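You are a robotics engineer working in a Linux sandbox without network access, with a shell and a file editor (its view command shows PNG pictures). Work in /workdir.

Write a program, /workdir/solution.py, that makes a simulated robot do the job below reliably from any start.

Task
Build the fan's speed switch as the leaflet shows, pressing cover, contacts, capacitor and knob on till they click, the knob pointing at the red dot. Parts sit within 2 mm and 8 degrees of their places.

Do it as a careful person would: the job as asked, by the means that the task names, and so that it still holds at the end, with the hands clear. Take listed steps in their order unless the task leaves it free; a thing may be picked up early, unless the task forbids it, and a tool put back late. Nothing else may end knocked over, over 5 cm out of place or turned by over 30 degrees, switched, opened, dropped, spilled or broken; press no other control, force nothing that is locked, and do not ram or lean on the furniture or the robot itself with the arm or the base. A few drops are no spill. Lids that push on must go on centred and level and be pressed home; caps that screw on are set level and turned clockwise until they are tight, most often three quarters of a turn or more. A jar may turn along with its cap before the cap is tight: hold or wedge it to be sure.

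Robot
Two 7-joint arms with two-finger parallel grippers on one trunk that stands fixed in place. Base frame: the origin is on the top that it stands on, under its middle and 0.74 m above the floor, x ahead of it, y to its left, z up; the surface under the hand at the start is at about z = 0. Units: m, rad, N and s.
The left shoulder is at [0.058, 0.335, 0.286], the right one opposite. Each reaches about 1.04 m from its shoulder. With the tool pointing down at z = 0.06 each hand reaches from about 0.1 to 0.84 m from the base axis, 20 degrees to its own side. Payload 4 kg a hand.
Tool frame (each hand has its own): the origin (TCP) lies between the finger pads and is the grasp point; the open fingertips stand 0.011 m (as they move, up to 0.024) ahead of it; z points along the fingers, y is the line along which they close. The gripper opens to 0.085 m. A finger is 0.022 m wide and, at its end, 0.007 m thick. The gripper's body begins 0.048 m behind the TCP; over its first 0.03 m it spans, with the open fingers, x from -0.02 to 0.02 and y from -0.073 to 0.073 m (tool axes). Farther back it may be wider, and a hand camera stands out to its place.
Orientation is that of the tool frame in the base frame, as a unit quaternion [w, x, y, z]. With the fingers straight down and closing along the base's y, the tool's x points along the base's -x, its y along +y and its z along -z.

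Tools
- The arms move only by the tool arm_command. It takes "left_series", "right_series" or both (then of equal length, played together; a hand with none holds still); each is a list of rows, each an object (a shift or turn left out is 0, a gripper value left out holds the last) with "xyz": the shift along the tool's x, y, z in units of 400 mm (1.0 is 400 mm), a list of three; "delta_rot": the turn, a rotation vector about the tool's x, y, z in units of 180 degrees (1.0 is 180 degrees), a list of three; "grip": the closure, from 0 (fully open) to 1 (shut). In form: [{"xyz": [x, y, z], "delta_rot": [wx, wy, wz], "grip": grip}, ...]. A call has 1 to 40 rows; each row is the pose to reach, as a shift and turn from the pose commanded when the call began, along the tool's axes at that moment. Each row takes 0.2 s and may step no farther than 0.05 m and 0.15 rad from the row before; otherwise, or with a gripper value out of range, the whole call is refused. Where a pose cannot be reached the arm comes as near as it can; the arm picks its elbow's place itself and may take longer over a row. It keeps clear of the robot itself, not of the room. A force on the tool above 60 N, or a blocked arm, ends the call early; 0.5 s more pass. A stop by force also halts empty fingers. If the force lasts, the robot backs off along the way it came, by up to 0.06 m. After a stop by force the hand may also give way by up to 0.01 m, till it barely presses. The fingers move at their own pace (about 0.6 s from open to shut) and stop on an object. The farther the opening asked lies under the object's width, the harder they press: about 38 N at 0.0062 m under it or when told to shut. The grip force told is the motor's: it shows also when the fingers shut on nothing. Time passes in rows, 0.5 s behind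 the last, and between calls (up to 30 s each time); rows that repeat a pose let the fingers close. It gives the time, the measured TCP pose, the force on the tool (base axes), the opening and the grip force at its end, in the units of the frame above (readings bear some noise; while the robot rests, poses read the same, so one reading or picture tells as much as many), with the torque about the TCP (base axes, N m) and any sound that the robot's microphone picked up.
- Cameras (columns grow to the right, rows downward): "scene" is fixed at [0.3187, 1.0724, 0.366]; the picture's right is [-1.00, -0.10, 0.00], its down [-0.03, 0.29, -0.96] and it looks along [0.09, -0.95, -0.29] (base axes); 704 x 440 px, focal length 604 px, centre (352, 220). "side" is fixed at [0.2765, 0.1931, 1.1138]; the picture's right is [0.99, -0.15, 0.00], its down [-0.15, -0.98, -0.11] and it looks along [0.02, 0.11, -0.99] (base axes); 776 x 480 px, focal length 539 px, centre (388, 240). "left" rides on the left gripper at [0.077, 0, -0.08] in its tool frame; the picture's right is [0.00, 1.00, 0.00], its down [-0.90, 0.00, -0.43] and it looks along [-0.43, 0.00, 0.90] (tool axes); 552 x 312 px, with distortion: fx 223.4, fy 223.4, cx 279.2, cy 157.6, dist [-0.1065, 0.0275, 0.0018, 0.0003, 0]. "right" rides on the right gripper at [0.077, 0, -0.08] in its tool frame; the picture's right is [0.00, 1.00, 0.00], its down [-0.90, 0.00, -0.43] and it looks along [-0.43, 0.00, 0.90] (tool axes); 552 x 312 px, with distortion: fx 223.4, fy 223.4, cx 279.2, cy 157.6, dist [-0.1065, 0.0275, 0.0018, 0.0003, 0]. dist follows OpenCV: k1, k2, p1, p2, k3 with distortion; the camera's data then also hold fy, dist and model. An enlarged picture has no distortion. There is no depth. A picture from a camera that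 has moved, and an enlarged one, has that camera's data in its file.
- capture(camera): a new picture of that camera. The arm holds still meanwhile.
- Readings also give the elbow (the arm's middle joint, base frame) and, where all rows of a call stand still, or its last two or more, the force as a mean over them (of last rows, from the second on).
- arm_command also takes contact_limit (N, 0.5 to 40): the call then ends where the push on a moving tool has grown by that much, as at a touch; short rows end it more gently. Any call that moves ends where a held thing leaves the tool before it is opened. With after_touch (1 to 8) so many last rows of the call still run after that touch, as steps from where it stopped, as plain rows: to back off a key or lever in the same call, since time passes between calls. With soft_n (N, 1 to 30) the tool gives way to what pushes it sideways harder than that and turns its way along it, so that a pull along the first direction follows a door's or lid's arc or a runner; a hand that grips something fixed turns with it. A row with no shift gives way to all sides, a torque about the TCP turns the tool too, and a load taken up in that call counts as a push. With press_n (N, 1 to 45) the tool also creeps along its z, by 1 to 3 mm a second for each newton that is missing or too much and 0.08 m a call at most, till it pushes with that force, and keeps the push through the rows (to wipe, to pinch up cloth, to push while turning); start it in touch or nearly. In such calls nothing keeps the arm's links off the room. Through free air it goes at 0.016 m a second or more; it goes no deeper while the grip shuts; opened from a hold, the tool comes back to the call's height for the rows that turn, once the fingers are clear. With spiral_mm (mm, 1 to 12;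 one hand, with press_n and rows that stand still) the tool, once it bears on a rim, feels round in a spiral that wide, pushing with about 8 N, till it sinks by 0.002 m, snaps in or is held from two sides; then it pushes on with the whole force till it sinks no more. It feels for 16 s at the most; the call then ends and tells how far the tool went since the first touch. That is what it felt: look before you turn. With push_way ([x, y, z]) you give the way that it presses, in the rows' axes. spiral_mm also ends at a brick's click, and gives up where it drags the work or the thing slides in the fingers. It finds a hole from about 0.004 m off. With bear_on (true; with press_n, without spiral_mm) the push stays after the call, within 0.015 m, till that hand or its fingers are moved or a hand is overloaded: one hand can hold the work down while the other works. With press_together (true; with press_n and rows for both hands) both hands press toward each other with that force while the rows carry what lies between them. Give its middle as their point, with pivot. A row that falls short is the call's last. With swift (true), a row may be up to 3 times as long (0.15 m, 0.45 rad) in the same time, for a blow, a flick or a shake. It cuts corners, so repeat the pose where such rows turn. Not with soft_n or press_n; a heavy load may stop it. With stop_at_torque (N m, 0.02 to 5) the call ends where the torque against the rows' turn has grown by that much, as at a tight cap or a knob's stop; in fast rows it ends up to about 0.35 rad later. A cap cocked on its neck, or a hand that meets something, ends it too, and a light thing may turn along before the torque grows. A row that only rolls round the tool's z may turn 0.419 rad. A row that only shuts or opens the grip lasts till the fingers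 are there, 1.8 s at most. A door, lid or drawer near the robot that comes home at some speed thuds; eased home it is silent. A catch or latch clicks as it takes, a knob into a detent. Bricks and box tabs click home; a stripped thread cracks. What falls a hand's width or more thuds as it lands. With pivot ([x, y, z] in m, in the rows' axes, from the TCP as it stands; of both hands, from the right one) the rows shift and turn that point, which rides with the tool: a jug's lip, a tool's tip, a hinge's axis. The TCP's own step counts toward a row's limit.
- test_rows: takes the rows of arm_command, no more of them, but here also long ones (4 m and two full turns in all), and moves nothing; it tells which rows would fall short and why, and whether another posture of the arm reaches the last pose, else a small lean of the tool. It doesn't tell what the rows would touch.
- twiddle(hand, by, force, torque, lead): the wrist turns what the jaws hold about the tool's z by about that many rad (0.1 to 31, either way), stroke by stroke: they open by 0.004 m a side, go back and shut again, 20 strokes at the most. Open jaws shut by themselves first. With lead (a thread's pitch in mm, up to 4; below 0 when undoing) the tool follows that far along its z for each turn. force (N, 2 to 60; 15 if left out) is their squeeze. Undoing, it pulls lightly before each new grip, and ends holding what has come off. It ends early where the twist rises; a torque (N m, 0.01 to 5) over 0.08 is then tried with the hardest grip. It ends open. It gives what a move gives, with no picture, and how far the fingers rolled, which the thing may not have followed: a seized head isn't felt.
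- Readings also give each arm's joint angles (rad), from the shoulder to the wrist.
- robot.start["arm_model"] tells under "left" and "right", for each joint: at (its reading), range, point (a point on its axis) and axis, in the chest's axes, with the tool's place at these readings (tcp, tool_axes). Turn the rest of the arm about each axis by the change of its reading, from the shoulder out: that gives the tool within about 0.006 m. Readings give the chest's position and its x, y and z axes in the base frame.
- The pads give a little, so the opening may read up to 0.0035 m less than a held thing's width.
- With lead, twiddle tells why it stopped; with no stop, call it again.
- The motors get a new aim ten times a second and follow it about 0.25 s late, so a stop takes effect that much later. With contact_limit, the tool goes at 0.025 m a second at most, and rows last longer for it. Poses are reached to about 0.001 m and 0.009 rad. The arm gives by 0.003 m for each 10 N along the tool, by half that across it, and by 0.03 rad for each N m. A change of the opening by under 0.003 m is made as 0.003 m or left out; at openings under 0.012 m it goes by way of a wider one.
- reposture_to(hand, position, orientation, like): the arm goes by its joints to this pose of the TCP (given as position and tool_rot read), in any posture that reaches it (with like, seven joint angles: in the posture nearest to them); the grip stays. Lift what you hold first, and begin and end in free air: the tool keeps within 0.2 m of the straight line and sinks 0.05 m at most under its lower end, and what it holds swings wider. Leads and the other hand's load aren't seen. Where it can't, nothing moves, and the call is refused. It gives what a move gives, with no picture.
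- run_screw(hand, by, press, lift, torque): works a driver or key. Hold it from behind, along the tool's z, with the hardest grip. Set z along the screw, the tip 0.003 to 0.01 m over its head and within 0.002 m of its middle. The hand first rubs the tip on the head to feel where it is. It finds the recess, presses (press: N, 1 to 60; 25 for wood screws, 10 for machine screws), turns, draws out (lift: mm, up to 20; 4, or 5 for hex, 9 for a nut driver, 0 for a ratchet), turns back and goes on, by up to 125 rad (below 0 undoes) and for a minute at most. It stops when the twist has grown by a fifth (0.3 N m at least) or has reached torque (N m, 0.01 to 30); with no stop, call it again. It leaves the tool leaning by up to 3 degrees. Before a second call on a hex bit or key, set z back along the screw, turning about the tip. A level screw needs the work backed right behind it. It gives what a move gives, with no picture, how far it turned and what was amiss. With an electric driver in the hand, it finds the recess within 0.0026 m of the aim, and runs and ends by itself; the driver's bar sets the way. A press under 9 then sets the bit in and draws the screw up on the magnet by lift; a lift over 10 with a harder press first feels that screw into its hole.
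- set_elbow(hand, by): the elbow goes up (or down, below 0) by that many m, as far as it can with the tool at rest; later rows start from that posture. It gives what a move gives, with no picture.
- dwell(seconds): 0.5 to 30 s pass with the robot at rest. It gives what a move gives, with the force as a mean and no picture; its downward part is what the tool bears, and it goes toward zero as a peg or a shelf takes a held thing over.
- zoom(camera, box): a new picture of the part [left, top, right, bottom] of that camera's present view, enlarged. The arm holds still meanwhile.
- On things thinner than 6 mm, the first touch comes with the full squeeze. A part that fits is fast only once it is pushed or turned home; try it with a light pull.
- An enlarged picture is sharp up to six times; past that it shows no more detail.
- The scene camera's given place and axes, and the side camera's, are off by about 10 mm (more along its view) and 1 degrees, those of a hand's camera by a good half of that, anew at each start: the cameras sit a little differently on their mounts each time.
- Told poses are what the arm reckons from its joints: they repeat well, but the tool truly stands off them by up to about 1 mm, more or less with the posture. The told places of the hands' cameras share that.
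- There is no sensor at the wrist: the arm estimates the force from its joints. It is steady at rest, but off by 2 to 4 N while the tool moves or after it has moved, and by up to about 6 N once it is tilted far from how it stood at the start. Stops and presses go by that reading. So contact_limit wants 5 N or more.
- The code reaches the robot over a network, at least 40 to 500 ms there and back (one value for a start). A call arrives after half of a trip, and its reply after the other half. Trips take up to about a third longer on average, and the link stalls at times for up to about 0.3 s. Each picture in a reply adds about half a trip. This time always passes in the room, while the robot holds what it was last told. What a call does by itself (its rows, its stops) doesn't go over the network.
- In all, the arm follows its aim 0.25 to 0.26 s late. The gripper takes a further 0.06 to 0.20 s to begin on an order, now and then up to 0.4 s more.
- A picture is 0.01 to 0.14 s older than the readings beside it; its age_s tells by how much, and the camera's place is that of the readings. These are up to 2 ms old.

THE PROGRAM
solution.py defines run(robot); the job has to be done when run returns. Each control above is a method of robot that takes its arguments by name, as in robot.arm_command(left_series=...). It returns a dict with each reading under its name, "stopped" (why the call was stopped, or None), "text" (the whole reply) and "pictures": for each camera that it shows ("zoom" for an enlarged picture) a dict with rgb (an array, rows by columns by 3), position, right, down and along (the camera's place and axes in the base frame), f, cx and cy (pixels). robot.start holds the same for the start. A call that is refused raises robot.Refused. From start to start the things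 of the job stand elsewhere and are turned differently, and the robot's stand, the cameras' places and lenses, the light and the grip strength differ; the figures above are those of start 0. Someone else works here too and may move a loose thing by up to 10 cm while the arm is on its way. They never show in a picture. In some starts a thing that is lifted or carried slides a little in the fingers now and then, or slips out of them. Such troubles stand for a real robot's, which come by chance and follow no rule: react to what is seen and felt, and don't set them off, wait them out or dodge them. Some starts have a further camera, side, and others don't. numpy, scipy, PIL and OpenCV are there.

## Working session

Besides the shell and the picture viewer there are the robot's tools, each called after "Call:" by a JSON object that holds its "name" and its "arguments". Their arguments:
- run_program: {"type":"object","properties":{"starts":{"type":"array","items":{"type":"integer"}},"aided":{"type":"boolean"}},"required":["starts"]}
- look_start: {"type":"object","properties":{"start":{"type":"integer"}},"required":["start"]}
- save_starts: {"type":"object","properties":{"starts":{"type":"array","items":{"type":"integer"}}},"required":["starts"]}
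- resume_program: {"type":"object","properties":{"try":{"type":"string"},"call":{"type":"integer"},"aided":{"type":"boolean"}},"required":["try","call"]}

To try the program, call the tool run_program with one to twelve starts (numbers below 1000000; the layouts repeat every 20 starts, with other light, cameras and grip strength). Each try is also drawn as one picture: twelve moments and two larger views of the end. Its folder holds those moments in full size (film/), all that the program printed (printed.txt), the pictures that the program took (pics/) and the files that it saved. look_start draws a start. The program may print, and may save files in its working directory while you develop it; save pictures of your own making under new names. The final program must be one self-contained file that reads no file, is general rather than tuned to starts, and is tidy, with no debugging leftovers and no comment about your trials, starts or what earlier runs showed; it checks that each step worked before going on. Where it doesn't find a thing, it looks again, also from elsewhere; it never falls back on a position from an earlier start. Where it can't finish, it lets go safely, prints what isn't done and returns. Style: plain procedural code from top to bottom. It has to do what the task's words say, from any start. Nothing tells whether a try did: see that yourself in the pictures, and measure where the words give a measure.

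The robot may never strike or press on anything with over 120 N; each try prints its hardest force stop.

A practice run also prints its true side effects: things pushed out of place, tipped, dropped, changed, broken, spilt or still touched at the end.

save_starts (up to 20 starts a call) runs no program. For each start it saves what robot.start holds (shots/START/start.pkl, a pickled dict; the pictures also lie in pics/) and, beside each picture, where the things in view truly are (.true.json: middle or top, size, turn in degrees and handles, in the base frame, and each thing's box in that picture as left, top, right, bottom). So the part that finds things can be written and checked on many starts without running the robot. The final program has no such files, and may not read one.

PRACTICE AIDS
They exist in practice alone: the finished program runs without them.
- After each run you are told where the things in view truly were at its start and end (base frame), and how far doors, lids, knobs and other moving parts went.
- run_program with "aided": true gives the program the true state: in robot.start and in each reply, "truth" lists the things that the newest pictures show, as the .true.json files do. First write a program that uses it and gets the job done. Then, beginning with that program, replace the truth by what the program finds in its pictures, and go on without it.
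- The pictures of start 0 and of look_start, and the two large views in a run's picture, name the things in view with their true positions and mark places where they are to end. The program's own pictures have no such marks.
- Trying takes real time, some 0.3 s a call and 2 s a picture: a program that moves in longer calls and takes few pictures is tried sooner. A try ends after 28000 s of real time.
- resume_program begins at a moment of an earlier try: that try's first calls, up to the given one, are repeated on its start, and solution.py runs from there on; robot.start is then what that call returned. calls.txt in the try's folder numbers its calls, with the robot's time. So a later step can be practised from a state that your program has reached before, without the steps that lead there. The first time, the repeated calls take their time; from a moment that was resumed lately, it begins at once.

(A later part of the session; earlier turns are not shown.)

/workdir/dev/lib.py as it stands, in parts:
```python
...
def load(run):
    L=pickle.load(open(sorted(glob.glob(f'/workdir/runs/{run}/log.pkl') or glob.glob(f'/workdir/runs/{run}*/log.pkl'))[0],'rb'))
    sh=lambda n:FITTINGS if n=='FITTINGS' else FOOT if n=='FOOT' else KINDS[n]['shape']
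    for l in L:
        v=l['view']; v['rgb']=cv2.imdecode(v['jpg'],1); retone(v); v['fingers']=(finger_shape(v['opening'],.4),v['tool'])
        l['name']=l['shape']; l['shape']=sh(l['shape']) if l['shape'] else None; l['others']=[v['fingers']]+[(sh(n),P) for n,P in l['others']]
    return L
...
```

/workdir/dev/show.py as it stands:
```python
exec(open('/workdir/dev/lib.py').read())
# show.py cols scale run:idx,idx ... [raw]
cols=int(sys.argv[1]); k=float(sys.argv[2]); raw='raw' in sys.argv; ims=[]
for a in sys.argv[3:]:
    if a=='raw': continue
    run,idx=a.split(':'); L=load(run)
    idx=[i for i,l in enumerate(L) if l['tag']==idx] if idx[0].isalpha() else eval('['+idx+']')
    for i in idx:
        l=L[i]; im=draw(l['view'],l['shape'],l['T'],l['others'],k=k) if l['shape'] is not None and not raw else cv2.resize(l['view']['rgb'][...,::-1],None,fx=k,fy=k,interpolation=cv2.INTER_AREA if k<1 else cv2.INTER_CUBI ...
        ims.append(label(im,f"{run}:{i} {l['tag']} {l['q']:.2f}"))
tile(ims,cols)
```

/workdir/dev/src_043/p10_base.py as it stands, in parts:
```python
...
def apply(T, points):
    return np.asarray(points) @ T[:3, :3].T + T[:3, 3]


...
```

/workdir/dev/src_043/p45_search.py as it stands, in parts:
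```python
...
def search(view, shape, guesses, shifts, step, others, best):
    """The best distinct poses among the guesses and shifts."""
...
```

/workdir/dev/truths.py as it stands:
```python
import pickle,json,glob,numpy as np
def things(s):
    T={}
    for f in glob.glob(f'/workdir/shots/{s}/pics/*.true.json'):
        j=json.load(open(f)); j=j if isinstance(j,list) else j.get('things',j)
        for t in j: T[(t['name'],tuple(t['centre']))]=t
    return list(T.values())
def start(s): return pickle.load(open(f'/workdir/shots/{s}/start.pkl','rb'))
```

```bash
cd /workdir; f=runs/044_start501/trace.txt; n=$(grep -n "===== 0" $f | head -1 | cut -d: -f1); m=$(grep -n "===== 1 " $f | head -1 | cut -d: -f1); sed -n "$n,${m}p" $f | sed -E 's/ +/ /g; s/ el \[.* q7 [-0-9.]+//' | cut -c1-190 | head -70
```

```text
===== 0 latch bar t 34.6 call 27
 send r go_over 9 gap 0.0850 to [261.2 159.3 170. ] err [ 0.3 0.1 -0.4] F [-0.1, -0.2, 2.0] op 0.0853 t 37.4
 mosaic#6 [231.2 159.3 3.5]
 parts [('red key', [219.9, 133.0, 3.5], 91, 0.83), ('blue key', [218.7, 176.9, 3.5], 91, 0.82), ('yellow key', [221.0, 89.1, 3.5], 92, 0.79), ('white key', [217.6, 220.8, 3.5], 92, 0.75), (
 odd truth []
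 choose pick_up right cost 0.7 gap 14 lean [-0. 0.] rolls [0.46 0.37] 6.6s
 send r pick_up 8 gap 0.0144 to [275.9 158.1 135. ] err [ 0. -0. -0.2] F [-1.0, 0.6, 0.2] op 0.0143 t 48.8
 send r pick_up 8 gap 0.0144 to [290.5 156.9 100. ] err [-0.1 -0.3 0.1] F [-1.3, -0.2, 1.2] op 0.0143 t 51.0
 locate#7 sight_part latch bar q 0.72 d [-0.3 0.5 -0. -0. 0. 16.9] 0.1s
 send r pick_up 17 {'contact_limit': 10} to [290.9 157.2 33.8] err [-0.3 -0.4 -0.5] F [0.3, 0.3, 1.9] op 0.0143 t 55.4
 locate#8 sight_part latch bar q 0.74 d [ 0.2 -0. -0. 0. 0. -8. ] 0.2s
 send r pick_up 2 gap 0.0000 to [290.9 157.2 33.8] err [-0.2 -0.3 -0.2] F [0.2, -0.1, 2.5] op 0.0023 t 57.1
 send r hover 6 to [290.9 157.2 105.1] err [ 0.3 0.4 -0.2] F [0.7, -0.6, -0.8] op 0.0023 t 58.9
 send r hover 5 to [251.7 35.9 105.1] err [-0.4 -0.1 -0.2] F [0.0, 0.4, -0.6] op 0.0023 t 60.5
 send r hover 5 to [212.5 -85.3 105.1] err [ 0. -0.1 -0.4] F [-1.3, 0.2, 0.1] op 0.0023 t 62.1
 locate#9 sight_foot FITTINGS q 0.80 d [ 0.1 0.2 -0.2 -0.1 -0. -1.6] 0.1s
 send r hover 12 {'contact_limit': 10} to [212.7 -85.5 62.7] err [-0.4 -0.6 0.1] F [0.3, 0.6, 1.4] op 0.0023 t 65.5
 locate#10 hold_in q 0.76
 hold [ 0.1 0. -0. ] [ 3. -0. 2.] TRUE [ 0.6 -0.5 2. ] 0
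 locate#11 sight_foot FITTINGS q 0.74 d [ 0.6 -0.2 -0.3 -0.1 -0. 0.8] 0.1s
 send r set_in 7 {'contact_limit': 10} to [212.2 -86.1 52.8] err [0.5 0.3 3. ] F [0.2, 2.3, 2.4] op 0.0023 ["stopped in row 7 (right hand): the force on the tool changed by as much as was as
 out [-0.6 0.3 2.5 -3.6 5.6 -1.8] False False
 send r set_in 5 {'press_n': 12, 'spiral_mm': 2.5} to [212.2 -86.1 55.8] err [-0.2 1.1 -0.1] F [0.6, 0.8, 1.4] op 0.0023 ['the right tool went since the first touch: [-0.0008, 0.0008, 0.0]',
 out [-1.2 -0. 2.4 12.1 5.7 2.3] False False
!!! TROUBLE set_in the latch bar does not go in
 send r lift_clear 6 to [212. -85. 105.2] err [-0.9 0.4 0.7] F [-1.0, 0.0, -0.4] op 0.0023 t 76.0
 send r put_back 9 to [290.8 157.1 105.2] err [ 1.1 0.1 -0.6] F [-0.1, 1.0, 1.0] op 0.0023 t 78.4
 send r put_back 18 {'contact_limit': 8} to [290.8 157.1 33.8] err [ 0.3 -0.6 1.4] F [-1.2, -0.5, 6.1] op 0.0023 t 82.7
 send r let_go 2 gap 0.0103 to [290.8 157.1 33.8] err [ 0.3 -0.4 -0.3] F [-1.4, 1.3, -0.3] op 0.0099 t 83.9
 send r lift_clear 8 to [290.8 157.1 100. ] err [-0.4 -0.2 -0.2] F [0.1, 0.0, 0.0] op 0.0099 t 86.1
 send r go_over 6 gap 0.0850 to [290.8 187.1 170. ] err [-0.3 -0.2 -0.6] F [0.1, 0.5, 2.1] op 0.0853 t 88.9
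 mosaic#12 [290.8 157.1 33.8]
 parts [('blue key', [218.1, 177.6, 3.5], 91, 0.82), ('red key', [219.2, 133.7, 3.4], 92, 0.79), ('yellow key', [220.2, 89.7, 3.4], 92, 0.74), ('white key', [216.9, 221.4, 3.5], 92, 0.73), (
 odd truth []
 choose pick_up right cost 0.7 gap 14 lean [ 0. -0.] rolls [0.48 0.36] 6.8s
 send r pick_up 4 gap 0.0144 to [290.7 157.1 100. ] err [ 0.6 -0.5 -0.4] F [0.1, 0.5, 0.9] op 0.014 t 99.9
 locate#13 sight_part latch bar q 0.77 d [ 0.4 1.1 -0. 0. 0.1 4. ] 0.1s
 send r pick_up 17 {'contact_limit': 10} to [291.8 156.7 33.8] err [ 0.4 -0.1 -0.4] F [-1.0, 0.1, 0.9] op 0.014 t 104.2
 locate#14 sight_part latch bar q 0.44 d [ 4.2 0.1 0. 0. -0. -9.1] 0.1s
 send r pick_up 2 gap 0.0000 to [291.8 156.7 33.8] err [ 0.5 -0.1 -0.1] F [-0.7, 0.9, 1.1] op 0.0023 t 105.7
 send r hover 6 to [291.8 156.7 105. ] err [ 0. 0.6 -0.8] F [-0.4, 0.4, -0.2] op 0.0023 t 107.6
 send r hover 5 to [252.5 37.5 105. ] err [ 0.1 -0.6 -0.2] F [0.6, 1.1, 0.5] op 0.0023 t 109.2
 send r hover 5 to [213.2 -81.7 105. ] err [ 0.1 -0.2 -0.5] F [-0.7, -0.1, 0.5] op 0.0023 t 110.8
 locate#15 sight_foot FITTINGS q 0.74 d [-0.5 0.4 0.3 -0. 0.1 1.1] 0.1s
 send r hover 12 {'contact_limit': 10} to [213.7 -81.3 62.7] err [-0.2 0.4 0.1] F [-1.5, 0.4, 1.9] op 0.0023 t 114.1
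 locate#16 hold_in q 0.58
 hold [-0. 0.3 -0. ] [ 0.2 0.1 -1.7] TRUE [35.5 -0.5 -0.2] 0
 locate#17 sight_foot FITTINGS q 0.73 d [ 0.1 -0.4 0.1 0. 0.1 -2.2] 0.1s
 send r set_in 7 {'contact_limit': 10} to [213. -81.2 53.3] err [0.1 0.4 3.9] F [2.0, 2.2, 3.2] op 0.0023 ["stopped in row 7 (right hand): the force on the tool changed by as much as was ask
 out [-0.6 -0. 3.3 -0.7 5.7 3. ] False False
 send r set_in 5 {'press_n': 12, 'spiral_mm': 2.5} to [213. -81.2 57.2] err [-0.4 -0.2 -2.4] F [2.0, 0.4, 0.6] op 0.0023 ['the right tool went since the first touch: [-0.0007, -0.0008, -0.00
 out [-0.2 -0.1 0.9 9.7 15.2 5.8] True False
 send r let_go 2 gap 0.0083 to [212.6 -81.4 54.8] err [0. 0. 0.] F [1.1, 0.5, -0.2] op 0.0081 t 126.0
 send r lift_clear 6 to [212.6 -81.4 100. ] err [-0.3 -0.2 0.4] F [0.1, 0.2, -1.3] op 0.0081 t 127.8
 send r go_over 8 gap 0.0850 to [228.6 -83.6 100.2] err [-0.3 -0.5 -0.1] F [-0.1, 1.0, -0.5] op 0.0853 t 130.3
 send r go_over 7 gap 0.0850 to [242.5 -85.3 100. ] err [ 0.1 -0.2 -0.1] F [-1.6, 0.6, -0.7] op 0.0853 t 132.3
 locate#18 sight_foot FITTINGS q 0.78 d [-0.3 0. -0.2 0.1 0. 1.2] 0.2s
 locate#19 sits_right latch bar q 0.30 d [-0. -0. 0.4 2.2 -1.8 -6.6] 0.1s
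 locate#20 sits_right latch bar q 0.44 d [ -8.1 5.3 2.2 411.4 2.1 -6.2] 0.2s
 sits False TRUE [-35.6 -0.5 11.3] [0.024, 0.046] 3
 send r go_over 13 gap 0.0850 to [228.3 -70.9 100. ] err [-0. 0.1 -0.7] F [-0.3, -0.9, 0.5] op 0.0853 t 136.6
 send r go_over 12 gap 0.0850 to [212.6 -55. 100. ] err [ 0.2 -0.3 0. ] F [0.0, 0.7, -0.4] op 0.0853 t 139.6
 locate#21 sight_foot FITTINGS q 0.80 d [ 0.1 -0.2 0. 0. -0.1 2.1] 0.1s
 locate#22 sits_right latch bar q 0.29 d [-0. 0. -0.4 2.1 -3.9 -1.2] 0.0s
 locate#23 sits_right latch bar q 0.53 d [ -0.6 -7.1 2.2 415.9 -5.1 -0.2] 0.1s
 sits False TRUE [-35.7 -0.2 11.3] [0.024, 0.046] 3
 send r go_over 8 gap 0.0850 to [ 181.5 -100.1 100. ] err [-0.3 0.4 0.3] F [0.2, -0.3, 0.5] op 0.0853 t 142.8
 set_elbow 0.09999999999999998 [0.812, 0.307, -0.325, 2.375, 0.202, 0.485, 1.97] [0.15, -0.2431, 0.6869] None 144.2
 send r go_over 7 gap 0.0850 to [122.5 -85.1 100. ] err [-0.1 -0. 0.2] F [0.6, 2.4, 0.9] op 0.0853 t 146.2
 locate#24 sight_foot FITTINGS q 0.81 d [ 0.5 0. 0.3 0.3 -0.4 1.9] 0.1s
```

```bash
cd /workdir; cat > dev/t_q.py <<'E'
import glob,re,collections,numpy as np
D=collections.defaultdict(list)
for f in sorted(glob.glob('runs/0[234][0-9]_*/trace.txt')):
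    if f[5:8]<'028': continue
    L=open(f).read().split('\n'); q1=None; kind=None
    for i,l in enumerate(L):
        if 'choose pick_up' in l: q1=None
        m=re.search(r'locate#(\d+) sight_part (.*?) q ([\d.]+)',l)
        if m:
            kind=m[2].split()[-1]
            if q1 is None: q1=float(m[3]); D[kind,'first'].append((q1,f[5:8]+'_'+f[14:17]+':'+m[1]))
            else: D[kind,'second'].append((float(m[3]),f[5:8]+'_'+f[14:17]+':'+m[1])); D[kind,'ratio'].append((round(float(m[3])/q1,2),f[5:8]+'_'+f[14:17]+':'+m[1]))
        m=re.search(r'locate#(\d+) hold_in q ([\d.]+)',l)
        if m: D[kind,'held'].append((float(m[2]),f[5:8]+'_'+f[14:17]+':'+m[1]))
for k in sorted(D,key=str):
    v=sorted(D[k]); a=np.array([x[0] for x in v]); print(k,len(v),'p10/50 %.2f %.2f'%tuple(np.percentile(a,[10,50])),' '.join('%.2f@%s'%x for x in v[:7]))
E
python dev/t_q.py; python - <<'E'
exec(open('/workdir/dev/lib.py').read())
L=load('044_start501')
for i in (7,8,10,12,13,14,16):
    print(i,L[i]['tag'],[(t['centre'],t['yaw'],t['foot_top_z']) for t in L[i]['truth'] if 'latch' in t['name']],L[i]['T'] is not None and (apply(L[i]['T'],(0,0,.008))*1e3).round(1))
E
python dev/show.py 2 0.9 044_start501:8,10,14,16
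```

```text
('bar', 'first') 71 p10/50 0.65 0.72 0.46@044_501:42 0.61@039_485:18 0.63@028_445:6 0.63@034_466:7 0.63@039_485:28 0.64@039_485:13 0.65@033_462:7
('bar', 'held') 44 p10/50 0.70 0.77 0.58@044_501:16 0.67@044_502:10 0.69@033_445:10 0.69@033_464:11 0.70@034_465:10 0.71@043_502:10 0.72@039_498:10
('bar', 'ratio') 69 p10/50 0.88 0.96 0.10@034_470:8 0.11@044_514:13 0.12@039_484:8 0.57@044_501:14 0.77@039_485:19 0.83@039_485:29 0.85@039_485:11
('bar', 'second') 69 p10/50 0.57 0.72 0.08@034_470:8 0.08@044_514:13 0.09@039_484:8 0.41@044_501:43 0.44@044_501:14 0.47@039_485:19 0.52@039_485:29
('capacitor', 'first') 65 p10/50 0.73 0.79 0.31@042_501:180 0.55@044_518:242 0.70@034_465:104 0.72@034_466:104 0.72@042_500:207 0.72@042_501:182 0.73@043_502:169
('capacitor', 'held') 41 p10/50 0.70 0.78 0.42@044_518:245 0.66@039_484:112 0.68@039_498:110 0.70@039_497:112 0.70@043_502:182 0.72@033_462:107 0.72@039_486:107
('capacitor', 'ratio') 61 p10/50 0.96 1.07 0.20@034_465:105 0.78@044_518:243 0.90@028_454:96 0.93@043_502:180 0.94@043_514:302 0.95@039_494:112 0.96@033_459:107
('capacitor', 'second') 61 p10/50 0.77 0.86 0.14@034_465:105 0.43@044_518:243 0.72@043_514:302 0.75@028_454:96 0.75@033_474:113 0.76@043_514:305 0.77@042_500:223
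('contact', 'first') 175 p10/50 0.74 0.79 0.30@043_514:252 0.31@043_514:256 0.34@042_500:153 0.42@044_502:157 0.70@040_501:97 0.71@039_484:88 0.72@033_464:101
('contact', 'held') 118 p10/50 0.66 0.73 0.57@033_467:83 0.60@044_518:149 0.60@044_518:174 0.61@043_518:238 0.62@039_484:99 0.63@033_445:91 0.63@039_484:91
('contact', 'ratio') 172 p10/50 0.88 0.94 0.76@044_502:158 0.83@028_443:84 0.85@033_459:86 0.85@033_459:91 0.85@033_467:97 0.86@028_448:77 0.86@028_459:90
('contact', 'second') 172 p10/50 0.70 0.74 0.32@044_502:158 0.66@039_481:94 0.67@033_446:97 0.67@040_501:98 0.68@033_459:86 0.68@033_459:91 0.68@039_484:97
('cover', 'first') 70 p10/50 0.89 0.93 0.85@039_484:80 0.86@033_459:77 0.87@039_498:75 0.87@040_500:107 0.88@028_445:62 0.88@042_500:137 0.89@033_445:72
('cover', 'held') 55 p10/50 0.83 0.88 0.79@043_502:118 0.80@033_445:75 0.80@044_502:119 0.81@033_462:75 0.81@034_465:75 0.83@034_466:75 0.83@034_469:75
('cover', 'ratio') 70 p10/50 0.97 0.99 0.41@034_463:73 0.95@032_441:78 0.96@034_470:76 0.97@028_448:63 0.97@033_445:73 0.97@033_467:73 0.97@034_460:73
('cover', 'second') 70 p10/50 0.88 0.91 0.39@034_463:73 0.85@039_484:81 0.85@039_498:76 0.86@033_445:73 0.88@028_445:63 0.88@032_441:78 0.88@042_501:111
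('key', 'first') 251 p10/50 0.70 0.81 0.57@034_473:53 0.62@033_445:50 0.63@044_502:89 0.63@044_502:92 0.64@028_445:43 0.64@033_462:50 0.64@034_465:50
('key', 'held') 165 p10/50 0.73 0.84 0.25@043_514:123 0.26@043_514:118 0.26@043_514:128 0.28@043_514:113 0.64@033_464:54 0.66@033_445:53 0.66@039_481:53
('key', 'ratio') 244 p10/50 0.98 1.01 0.88@039_494:58 0.92@043_502:90 0.93@039_481:44 0.93@039_498:54 0.93@043_518:54 0.94@028_454:49 0.95@043_518:61
('key', 'second') 244 p10/50 0.72 0.82 0.64@039_494:58 0.64@043_514:130 0.66@040_500:58 0.67@039_479:56 0.67@039_498:54 0.67@044_514:210 0.69@028_445:44
('knob', 'first') 71 p10/50 0.66 0.72 0.60@039_484:117 0.62@033_459:114 0.62@043_514:312 0.64@033_445:112 0.64@033_477:120 0.64@035_475:0 0.65@028_445:118
('knob', 'held') 42 p10/50 0.69 0.72 0.66@033_445:115 0.67@034_463:118 0.67@042_500:236 0.68@043_502:195 0.69@034_460:115 0.69@034_473:118 0.69@039_481:120
('knob', 'ratio') 70 p10/50 0.90 0.97 0.04@034_460:110 0.05@039_480:113 0.88@034_471:113 0.89@034_466:113 0.89@042_500:234 0.90@033_462:113 0.90@034_465:116
('knob', 'second') 70 p10/50 0.63 0.70 0.03@034_460:110 0.04@039_480:113 0.59@028_445:119 0.60@033_445:113 0.62@040_501:56 0.63@034_465:116 0.63@034_473:116
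('spring', 'first') 251 p10/50 0.61 0.69 0.16@043_514:69 0.30@043_514:61 0.32@043_514:90 0.47@043_514:63 0.51@042_500:69 0.53@043_514:26 0.53@044_502:64
('spring', 'held') 171 p10/50 0.55 0.60 0.49@033_474:40 0.49@034_465:32 0.52@034_466:39 0.52@039_494:32 0.52@043_514:55 0.53@033_464:26 0.53@033_474:23
('spring', 'ratio') 244 p10/50 0.80 0.89 0.03@028_441:14 0.03@040_518:8 0.06@034_476:16 0.09@033_477:16 0.11@034_473:16 0.15@040_500:15 0.19@042_501:28
('spring', 'second') 244 p10/50 0.55 0.62 0.02@028_441:14 0.02@040_518:8 0.04@034_476:16 0.07@033_477:16 0.07@034_473:16 0.09@040_500:15 0.14@042_501:28
7 sight_part [([0.291, 0.158, 0.012], -88.0, [0.004, 0.02])] [290.9 157.2  11.5]
8 sight_part [([0.291, 0.158, 0.012], -88.0, [0.004, 0.02])] [290.9 157.   11.5]
10 sight_held [([0.212, -0.085, 0.039], -101.0, [0.031, 0.047])] [212.5 -85.6  41. ]
12 mosaic [([0.291, 0.157, 0.012], -88.0, [0.004, 0.02])] False
13 sight_part [([0.291, 0.157, 0.012], -88.0, [0.004, 0.02])] [291.8 156.7  11.4]
14 sight_part [([0.29, 0.188, 0.012], -88.0, [0.004, 0.02])] [292.1 152.5  11.4]
16 sight_held [([0.219, -0.05, 0.041], -101.0, [0.032, 0.049])] [213.  -85.   40.8]
```

View /workdir/dev/m.png

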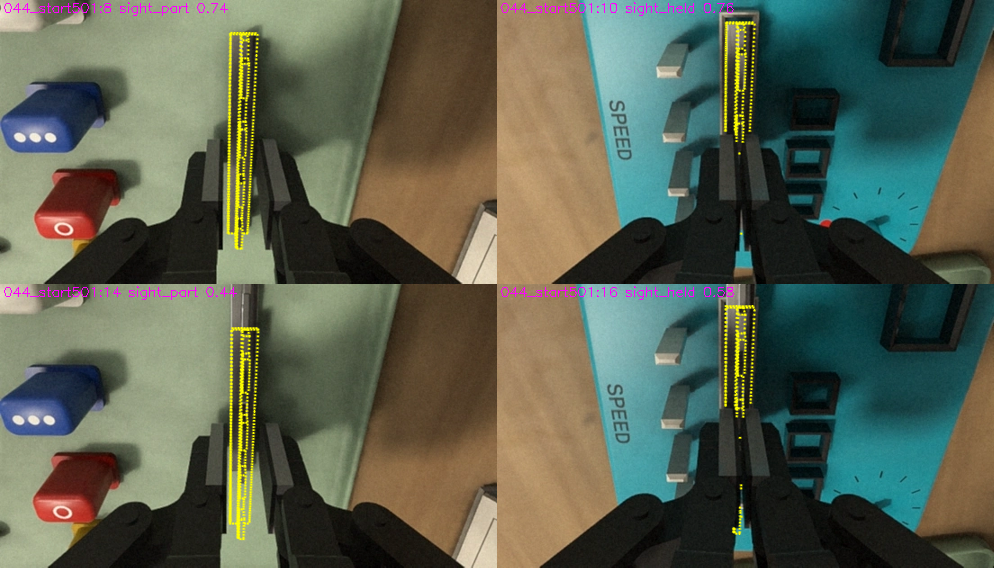

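```bash
cd /workdir; cat >> dev/t_q.py <<'E'
print([x for x in sorted(D['spring','ratio']) if 0.15<x[0]<0.78])
E
python dev/t_q.py | tail -1; f=runs/044_start502/trace.txt; n=$(grep -n "STOOD" $f | head -1 | cut -d: -f1); sed -n "$((n-14)),$((n+32))p" $f | sed -E 's/ +/ /g; s/ F \[[^]]*\]//' | cut -c1-200; sed -n 1,119p src/p70_foot.py | grep -n "def take_over" -A16
```

```text
[(0.19, '042_501:28'), (0.7, '033_474:38'), (0.73, '033_461:30'), (0.74, '033_477:40'), (0.75, '028_441:29'), (0.75, '033_446:37'), (0.75, '039_494:23'), (0.77, '039_494:44'), (0.77, '042_501:51')]
 set_elbow 0.09999999999999998 [0.482, 0.267, -0.419, 2.391, 0.211, 0.52, 1.963] [0.1591, 0.2851, 0.6919] None 1142.6
 ANY [152, 153, 154] contact q 0.41 tilt 90 at [253.1 148.2 17.4] place [255.5 144.5 0. ] TRUE [-1.1 -0.2 1.6] 90
 STAND contact tilt 90
 choose stand_up left cost 31.2 gap 20 lean [ 0. -0.] rolls [-0.08 1.56] 15.9s
 send l stand_up 10 gap 0.0200 to [241.6 145. 104.9] err [ 0.4 -0.1 0.3] op 0.0196 el [0.151 0.263 0.691] 0.02 q7 1.011 t 1163.4
 send l stand_up 9 gap 0.0200 to [253.1 148.2 100. ] err [-0.2 -0.2 -0.8] op 0.0196 el [0.14 0.238 0.689] 0.01 q7 0.204 t 1166.1
 send l stand_up 15 {'contact_limit': 8} to [253.1 148.2 40.7] err [-0.4 0.3 -0.3] op 0.0196 el [0.199 0.19 0.657] 0.01 q7 0.271 t 1170.1
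 send l stand_up 2 gap 0.0000 to [253.1 148.2 40.7] err [-0.3 0.3 -0.2] op 0.012 el [0.199 0.19 0.657] 0.01 q7 0.271 t 1171.9
 send l put_back 9 to [257.3 98.6 105.1] err [0.2 0.5 0.3] op 0.012 el [0.13 0.206 0.682] 0.03 q7 -0.195 t 1174.7
 send l put_back 9 to [267.4 -21.1 105.1] err [-0.1 0.2 -0.2] op 0.012 el [0.1 0.114 0.645] 0.07 q7 -1.183 t 1177.4
 set_elbow 0.09999999999999998 [1.314, 0.52, 0.386, 1.944, -0.278, 0.726, -1.29] [0.119, 0.127, 0.65] None 1179.0
 send l put_back 18 {'contact_limit': 8} to [267.4 -21.1 33.7] err [0. 0.2 0.1] op 0.012 el [0.148 0.083 0.615] 0.05 q7 -1.218 t 1183.5
 send l let_go 2 gap 0.0200 to [267.4 -21.1 33.7] err [0.1 0. 0.2] op 0.0208 el [0.148 0.083 0.615] 0.05 q7 -1.218 t 1185.2
 send l lift_clear 8 to [267.4 -21.1 100. ] err [0.8 0. 0. ] op 0.0208 el [0.122 0.124 0.648] 0.05 q7 -1.286 t 1187.8
 STOOD ([0.267, -0.021, 0.011], 90)
 send l go_over 4 gap 0.0850 to [297.4 -21.1 170. ] err [0. 0.1 0.4] op 0.0853 el [0.115 0.156 0.665] 0.05 q7 -1.377 t 1190.7
 mosaic#155 [267.4 -21.1 33.7]
 parts [('knob', [184.7, 4.8, 3.5], -136, 0.59), ('capacitor', [247.8, 65.3, 3.5], 43, 0.52), ('contact', [272.3, -19.0, 3.5], 120, 0.4)] 2.1s
 odd truth [('contact block', [0.267, -0.021, 0.011], [0.004, 0.018], -60.0, 90)]
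 send l go_over 6 gap 0.0850 to [ 296.4 -153.8 110. ] err [-0.2 -0.9 -1.5] op 0.0853 el [0.168 0.068 0.597] 0.02 q7 -1.134 t 1199.6
 send l go_over 12 gap 0.0850 to [ 265. -154. 109.8] err [23.6 5.4 -1.3] op 0.0853 el [0.247 0.102 0.586] 0.05 q7 0.024 t 1204.2
!!! TROUBLE travel the left arm does not reach its goal
 choose pick_up left cost 3.8 gap 24 lean [-0. 0.] rolls [-1.59 2.68] 0.7s
 send l pick_up 13 gap 0.0240 to [272.3 -19. 100. ] err [-9.3 -4. -0.6] op 0.024 el [0.221 0.183 0.646] 0.09 q7 1.004 t 1208.4
!!! TROUBLE travel the left arm does not reach its goal
 send l go_over 6 gap 0.0850 to [242.3 -19. 170. ] err [-0.2 -0.2 -0.3] op 0.0853 el [0.21 0.233 0.667] 0.09 q7 1.089 t 1211.7
 set_elbow 0.09999999999999998 [0.742, 0.41, -0.463, 1.881, 0.229, 0.899, 1.194] [0.1859, 0.223, 0.6731] None 1213.2
 mosaic#156 [272.3 -19. 3.5]
 parts [('knob', [183.6, 4.3, 3.5], -137, 0.69), ('capacitor', [247.8, 65.0, 3.4], 44, 0.63), ('contact', [270.4, -19.7, 3.5], 121, 0.37)] 1.0s
 odd truth [('contact block', [0.267, -0.021, 0.011], [0.004, 0.018], -60.0, 90)]
 send l go_over 6 gap 0.0850 to [ 233.2 -154.4 110. ] err [0.2 0.2 0.1] op 0.0853 el [0.235 0.106 0.596] 0.09 q7 1.475 t 1221.0
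 set_elbow 0.09999999999999998 [1.155, 0.689, -0.113, 1.545, 0.094, 0.913, 1.728] [0.172, 0.0881, 0.6111] None 1223.1
 send l go_over 14 gap 0.0850 to [ 264.5 -154.2 110. ] err [-8.4 1. -0.5] op 0.0853 el [0.149 0.077 0.61 ] 0.00 q7 0.367 ['the left forearm leant on something, up to 77 N', 'hardest press of base, tru
!!! TROUBLE travel a move was stopped: stopped in row 14 (right hand): the arm was blocked (forearm on the other arm); the commanded pose is now the measured one
 choose pick_up left cost 3.9 gap 24 lean [-0. -0.] rolls [ 1.57 -0.46] 0.6s
 send l pick_up 10 gap 0.0240 to [263.7 -81.8 104.4] err [ 1.4 -1.5 2.1] op 0.0236 el [0.123 0.099 0.632] 0.04 q7 -0.457 ['the left forearm leant on something, up to 34 N', 'hardest press of base, tru
 send l pick_up 9 gap 0.0240 to [270.4 -19.7 100. ] err [ 0.7 0.5 -0.4] op 0.0236 el [0.099 0.106 0.64 ] 0.08 q7 -1.122 ['hardest press of base, trunk or arm so far: 72 N', 'stops so far: 1'] t 1234.0
 set_elbow 0.09999999999999998 [1.328, 0.539, 0.433, 1.948, -0.337, 0.726, -1.229] [0.118, 0.1199, 0.6461] None 1235.5
 locate#157 sight_part contact q 0.42 d [ -0. 2. -0.1 -0. -0. -22.3] 0.1s
 send l pick_up 16 {'contact_limit': 10} to [272.1 -18.6 37.9] err [ 0.1 0. -0.3] op 0.0236 el [0.143 0.082 0.615] 0.06 q7 -1.152 ['hardest press of base, trunk or arm so far: 72 N', 'stops so far: 1'
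 locate#158 sight_part contact q 0.32 d [-0.1 -0.1 -0.1 -0. -0. -3.4] 0.1s
!!! TROUBLE sight_part the contact is not where it was
 send l lift_clear 8 to [272.1 -18.6 100. ] err [ 0.1 -0.1 -0.1] op 0.0236 el [0.118 0.12 0.646] 0.06 q7 -1.225 ['hardest press of base, trunk or arm so far: 72 N', 'stops so far: 1'] t 1243.6
 send l go_over 6 gap 0.0850 to [300.4 -19.7 170. ] err [-0.5 0.8 0. ] op 0.0853 el [0.11 0.152 0.664] 0.06 q7 -1.342 ['hardest press of base, trunk or arm so far: 72 N', 'stops so far: 1'] t 1247.0
 mosaic#159 [270.4 -19.7 3.5]
 parts [('knob', [184.3, 4.4, 3.5], -136, 0.58), ('capacitor', [247.3, 65.1, 3.5], 43, 0.52), ('contact', [266.9, -22.2, 3.5], 121, 0.39)] 2.3s
 odd truth [('contact block', [0.267, -0.021, 0.011], [0.004, 0.018], -60.0, 90)]
111:def take_over(hand):
112-    """Makes this hand the working one."""
113-    if now['hand'] != hand:
114-        park(other(hand))
115-        now['hand'] = hand
116-    if hand not in now['calibrated']:
117-        stand_upright(hand)
118-        sightings = calibrate(hand)
119-        if 'dot' not in now:
```

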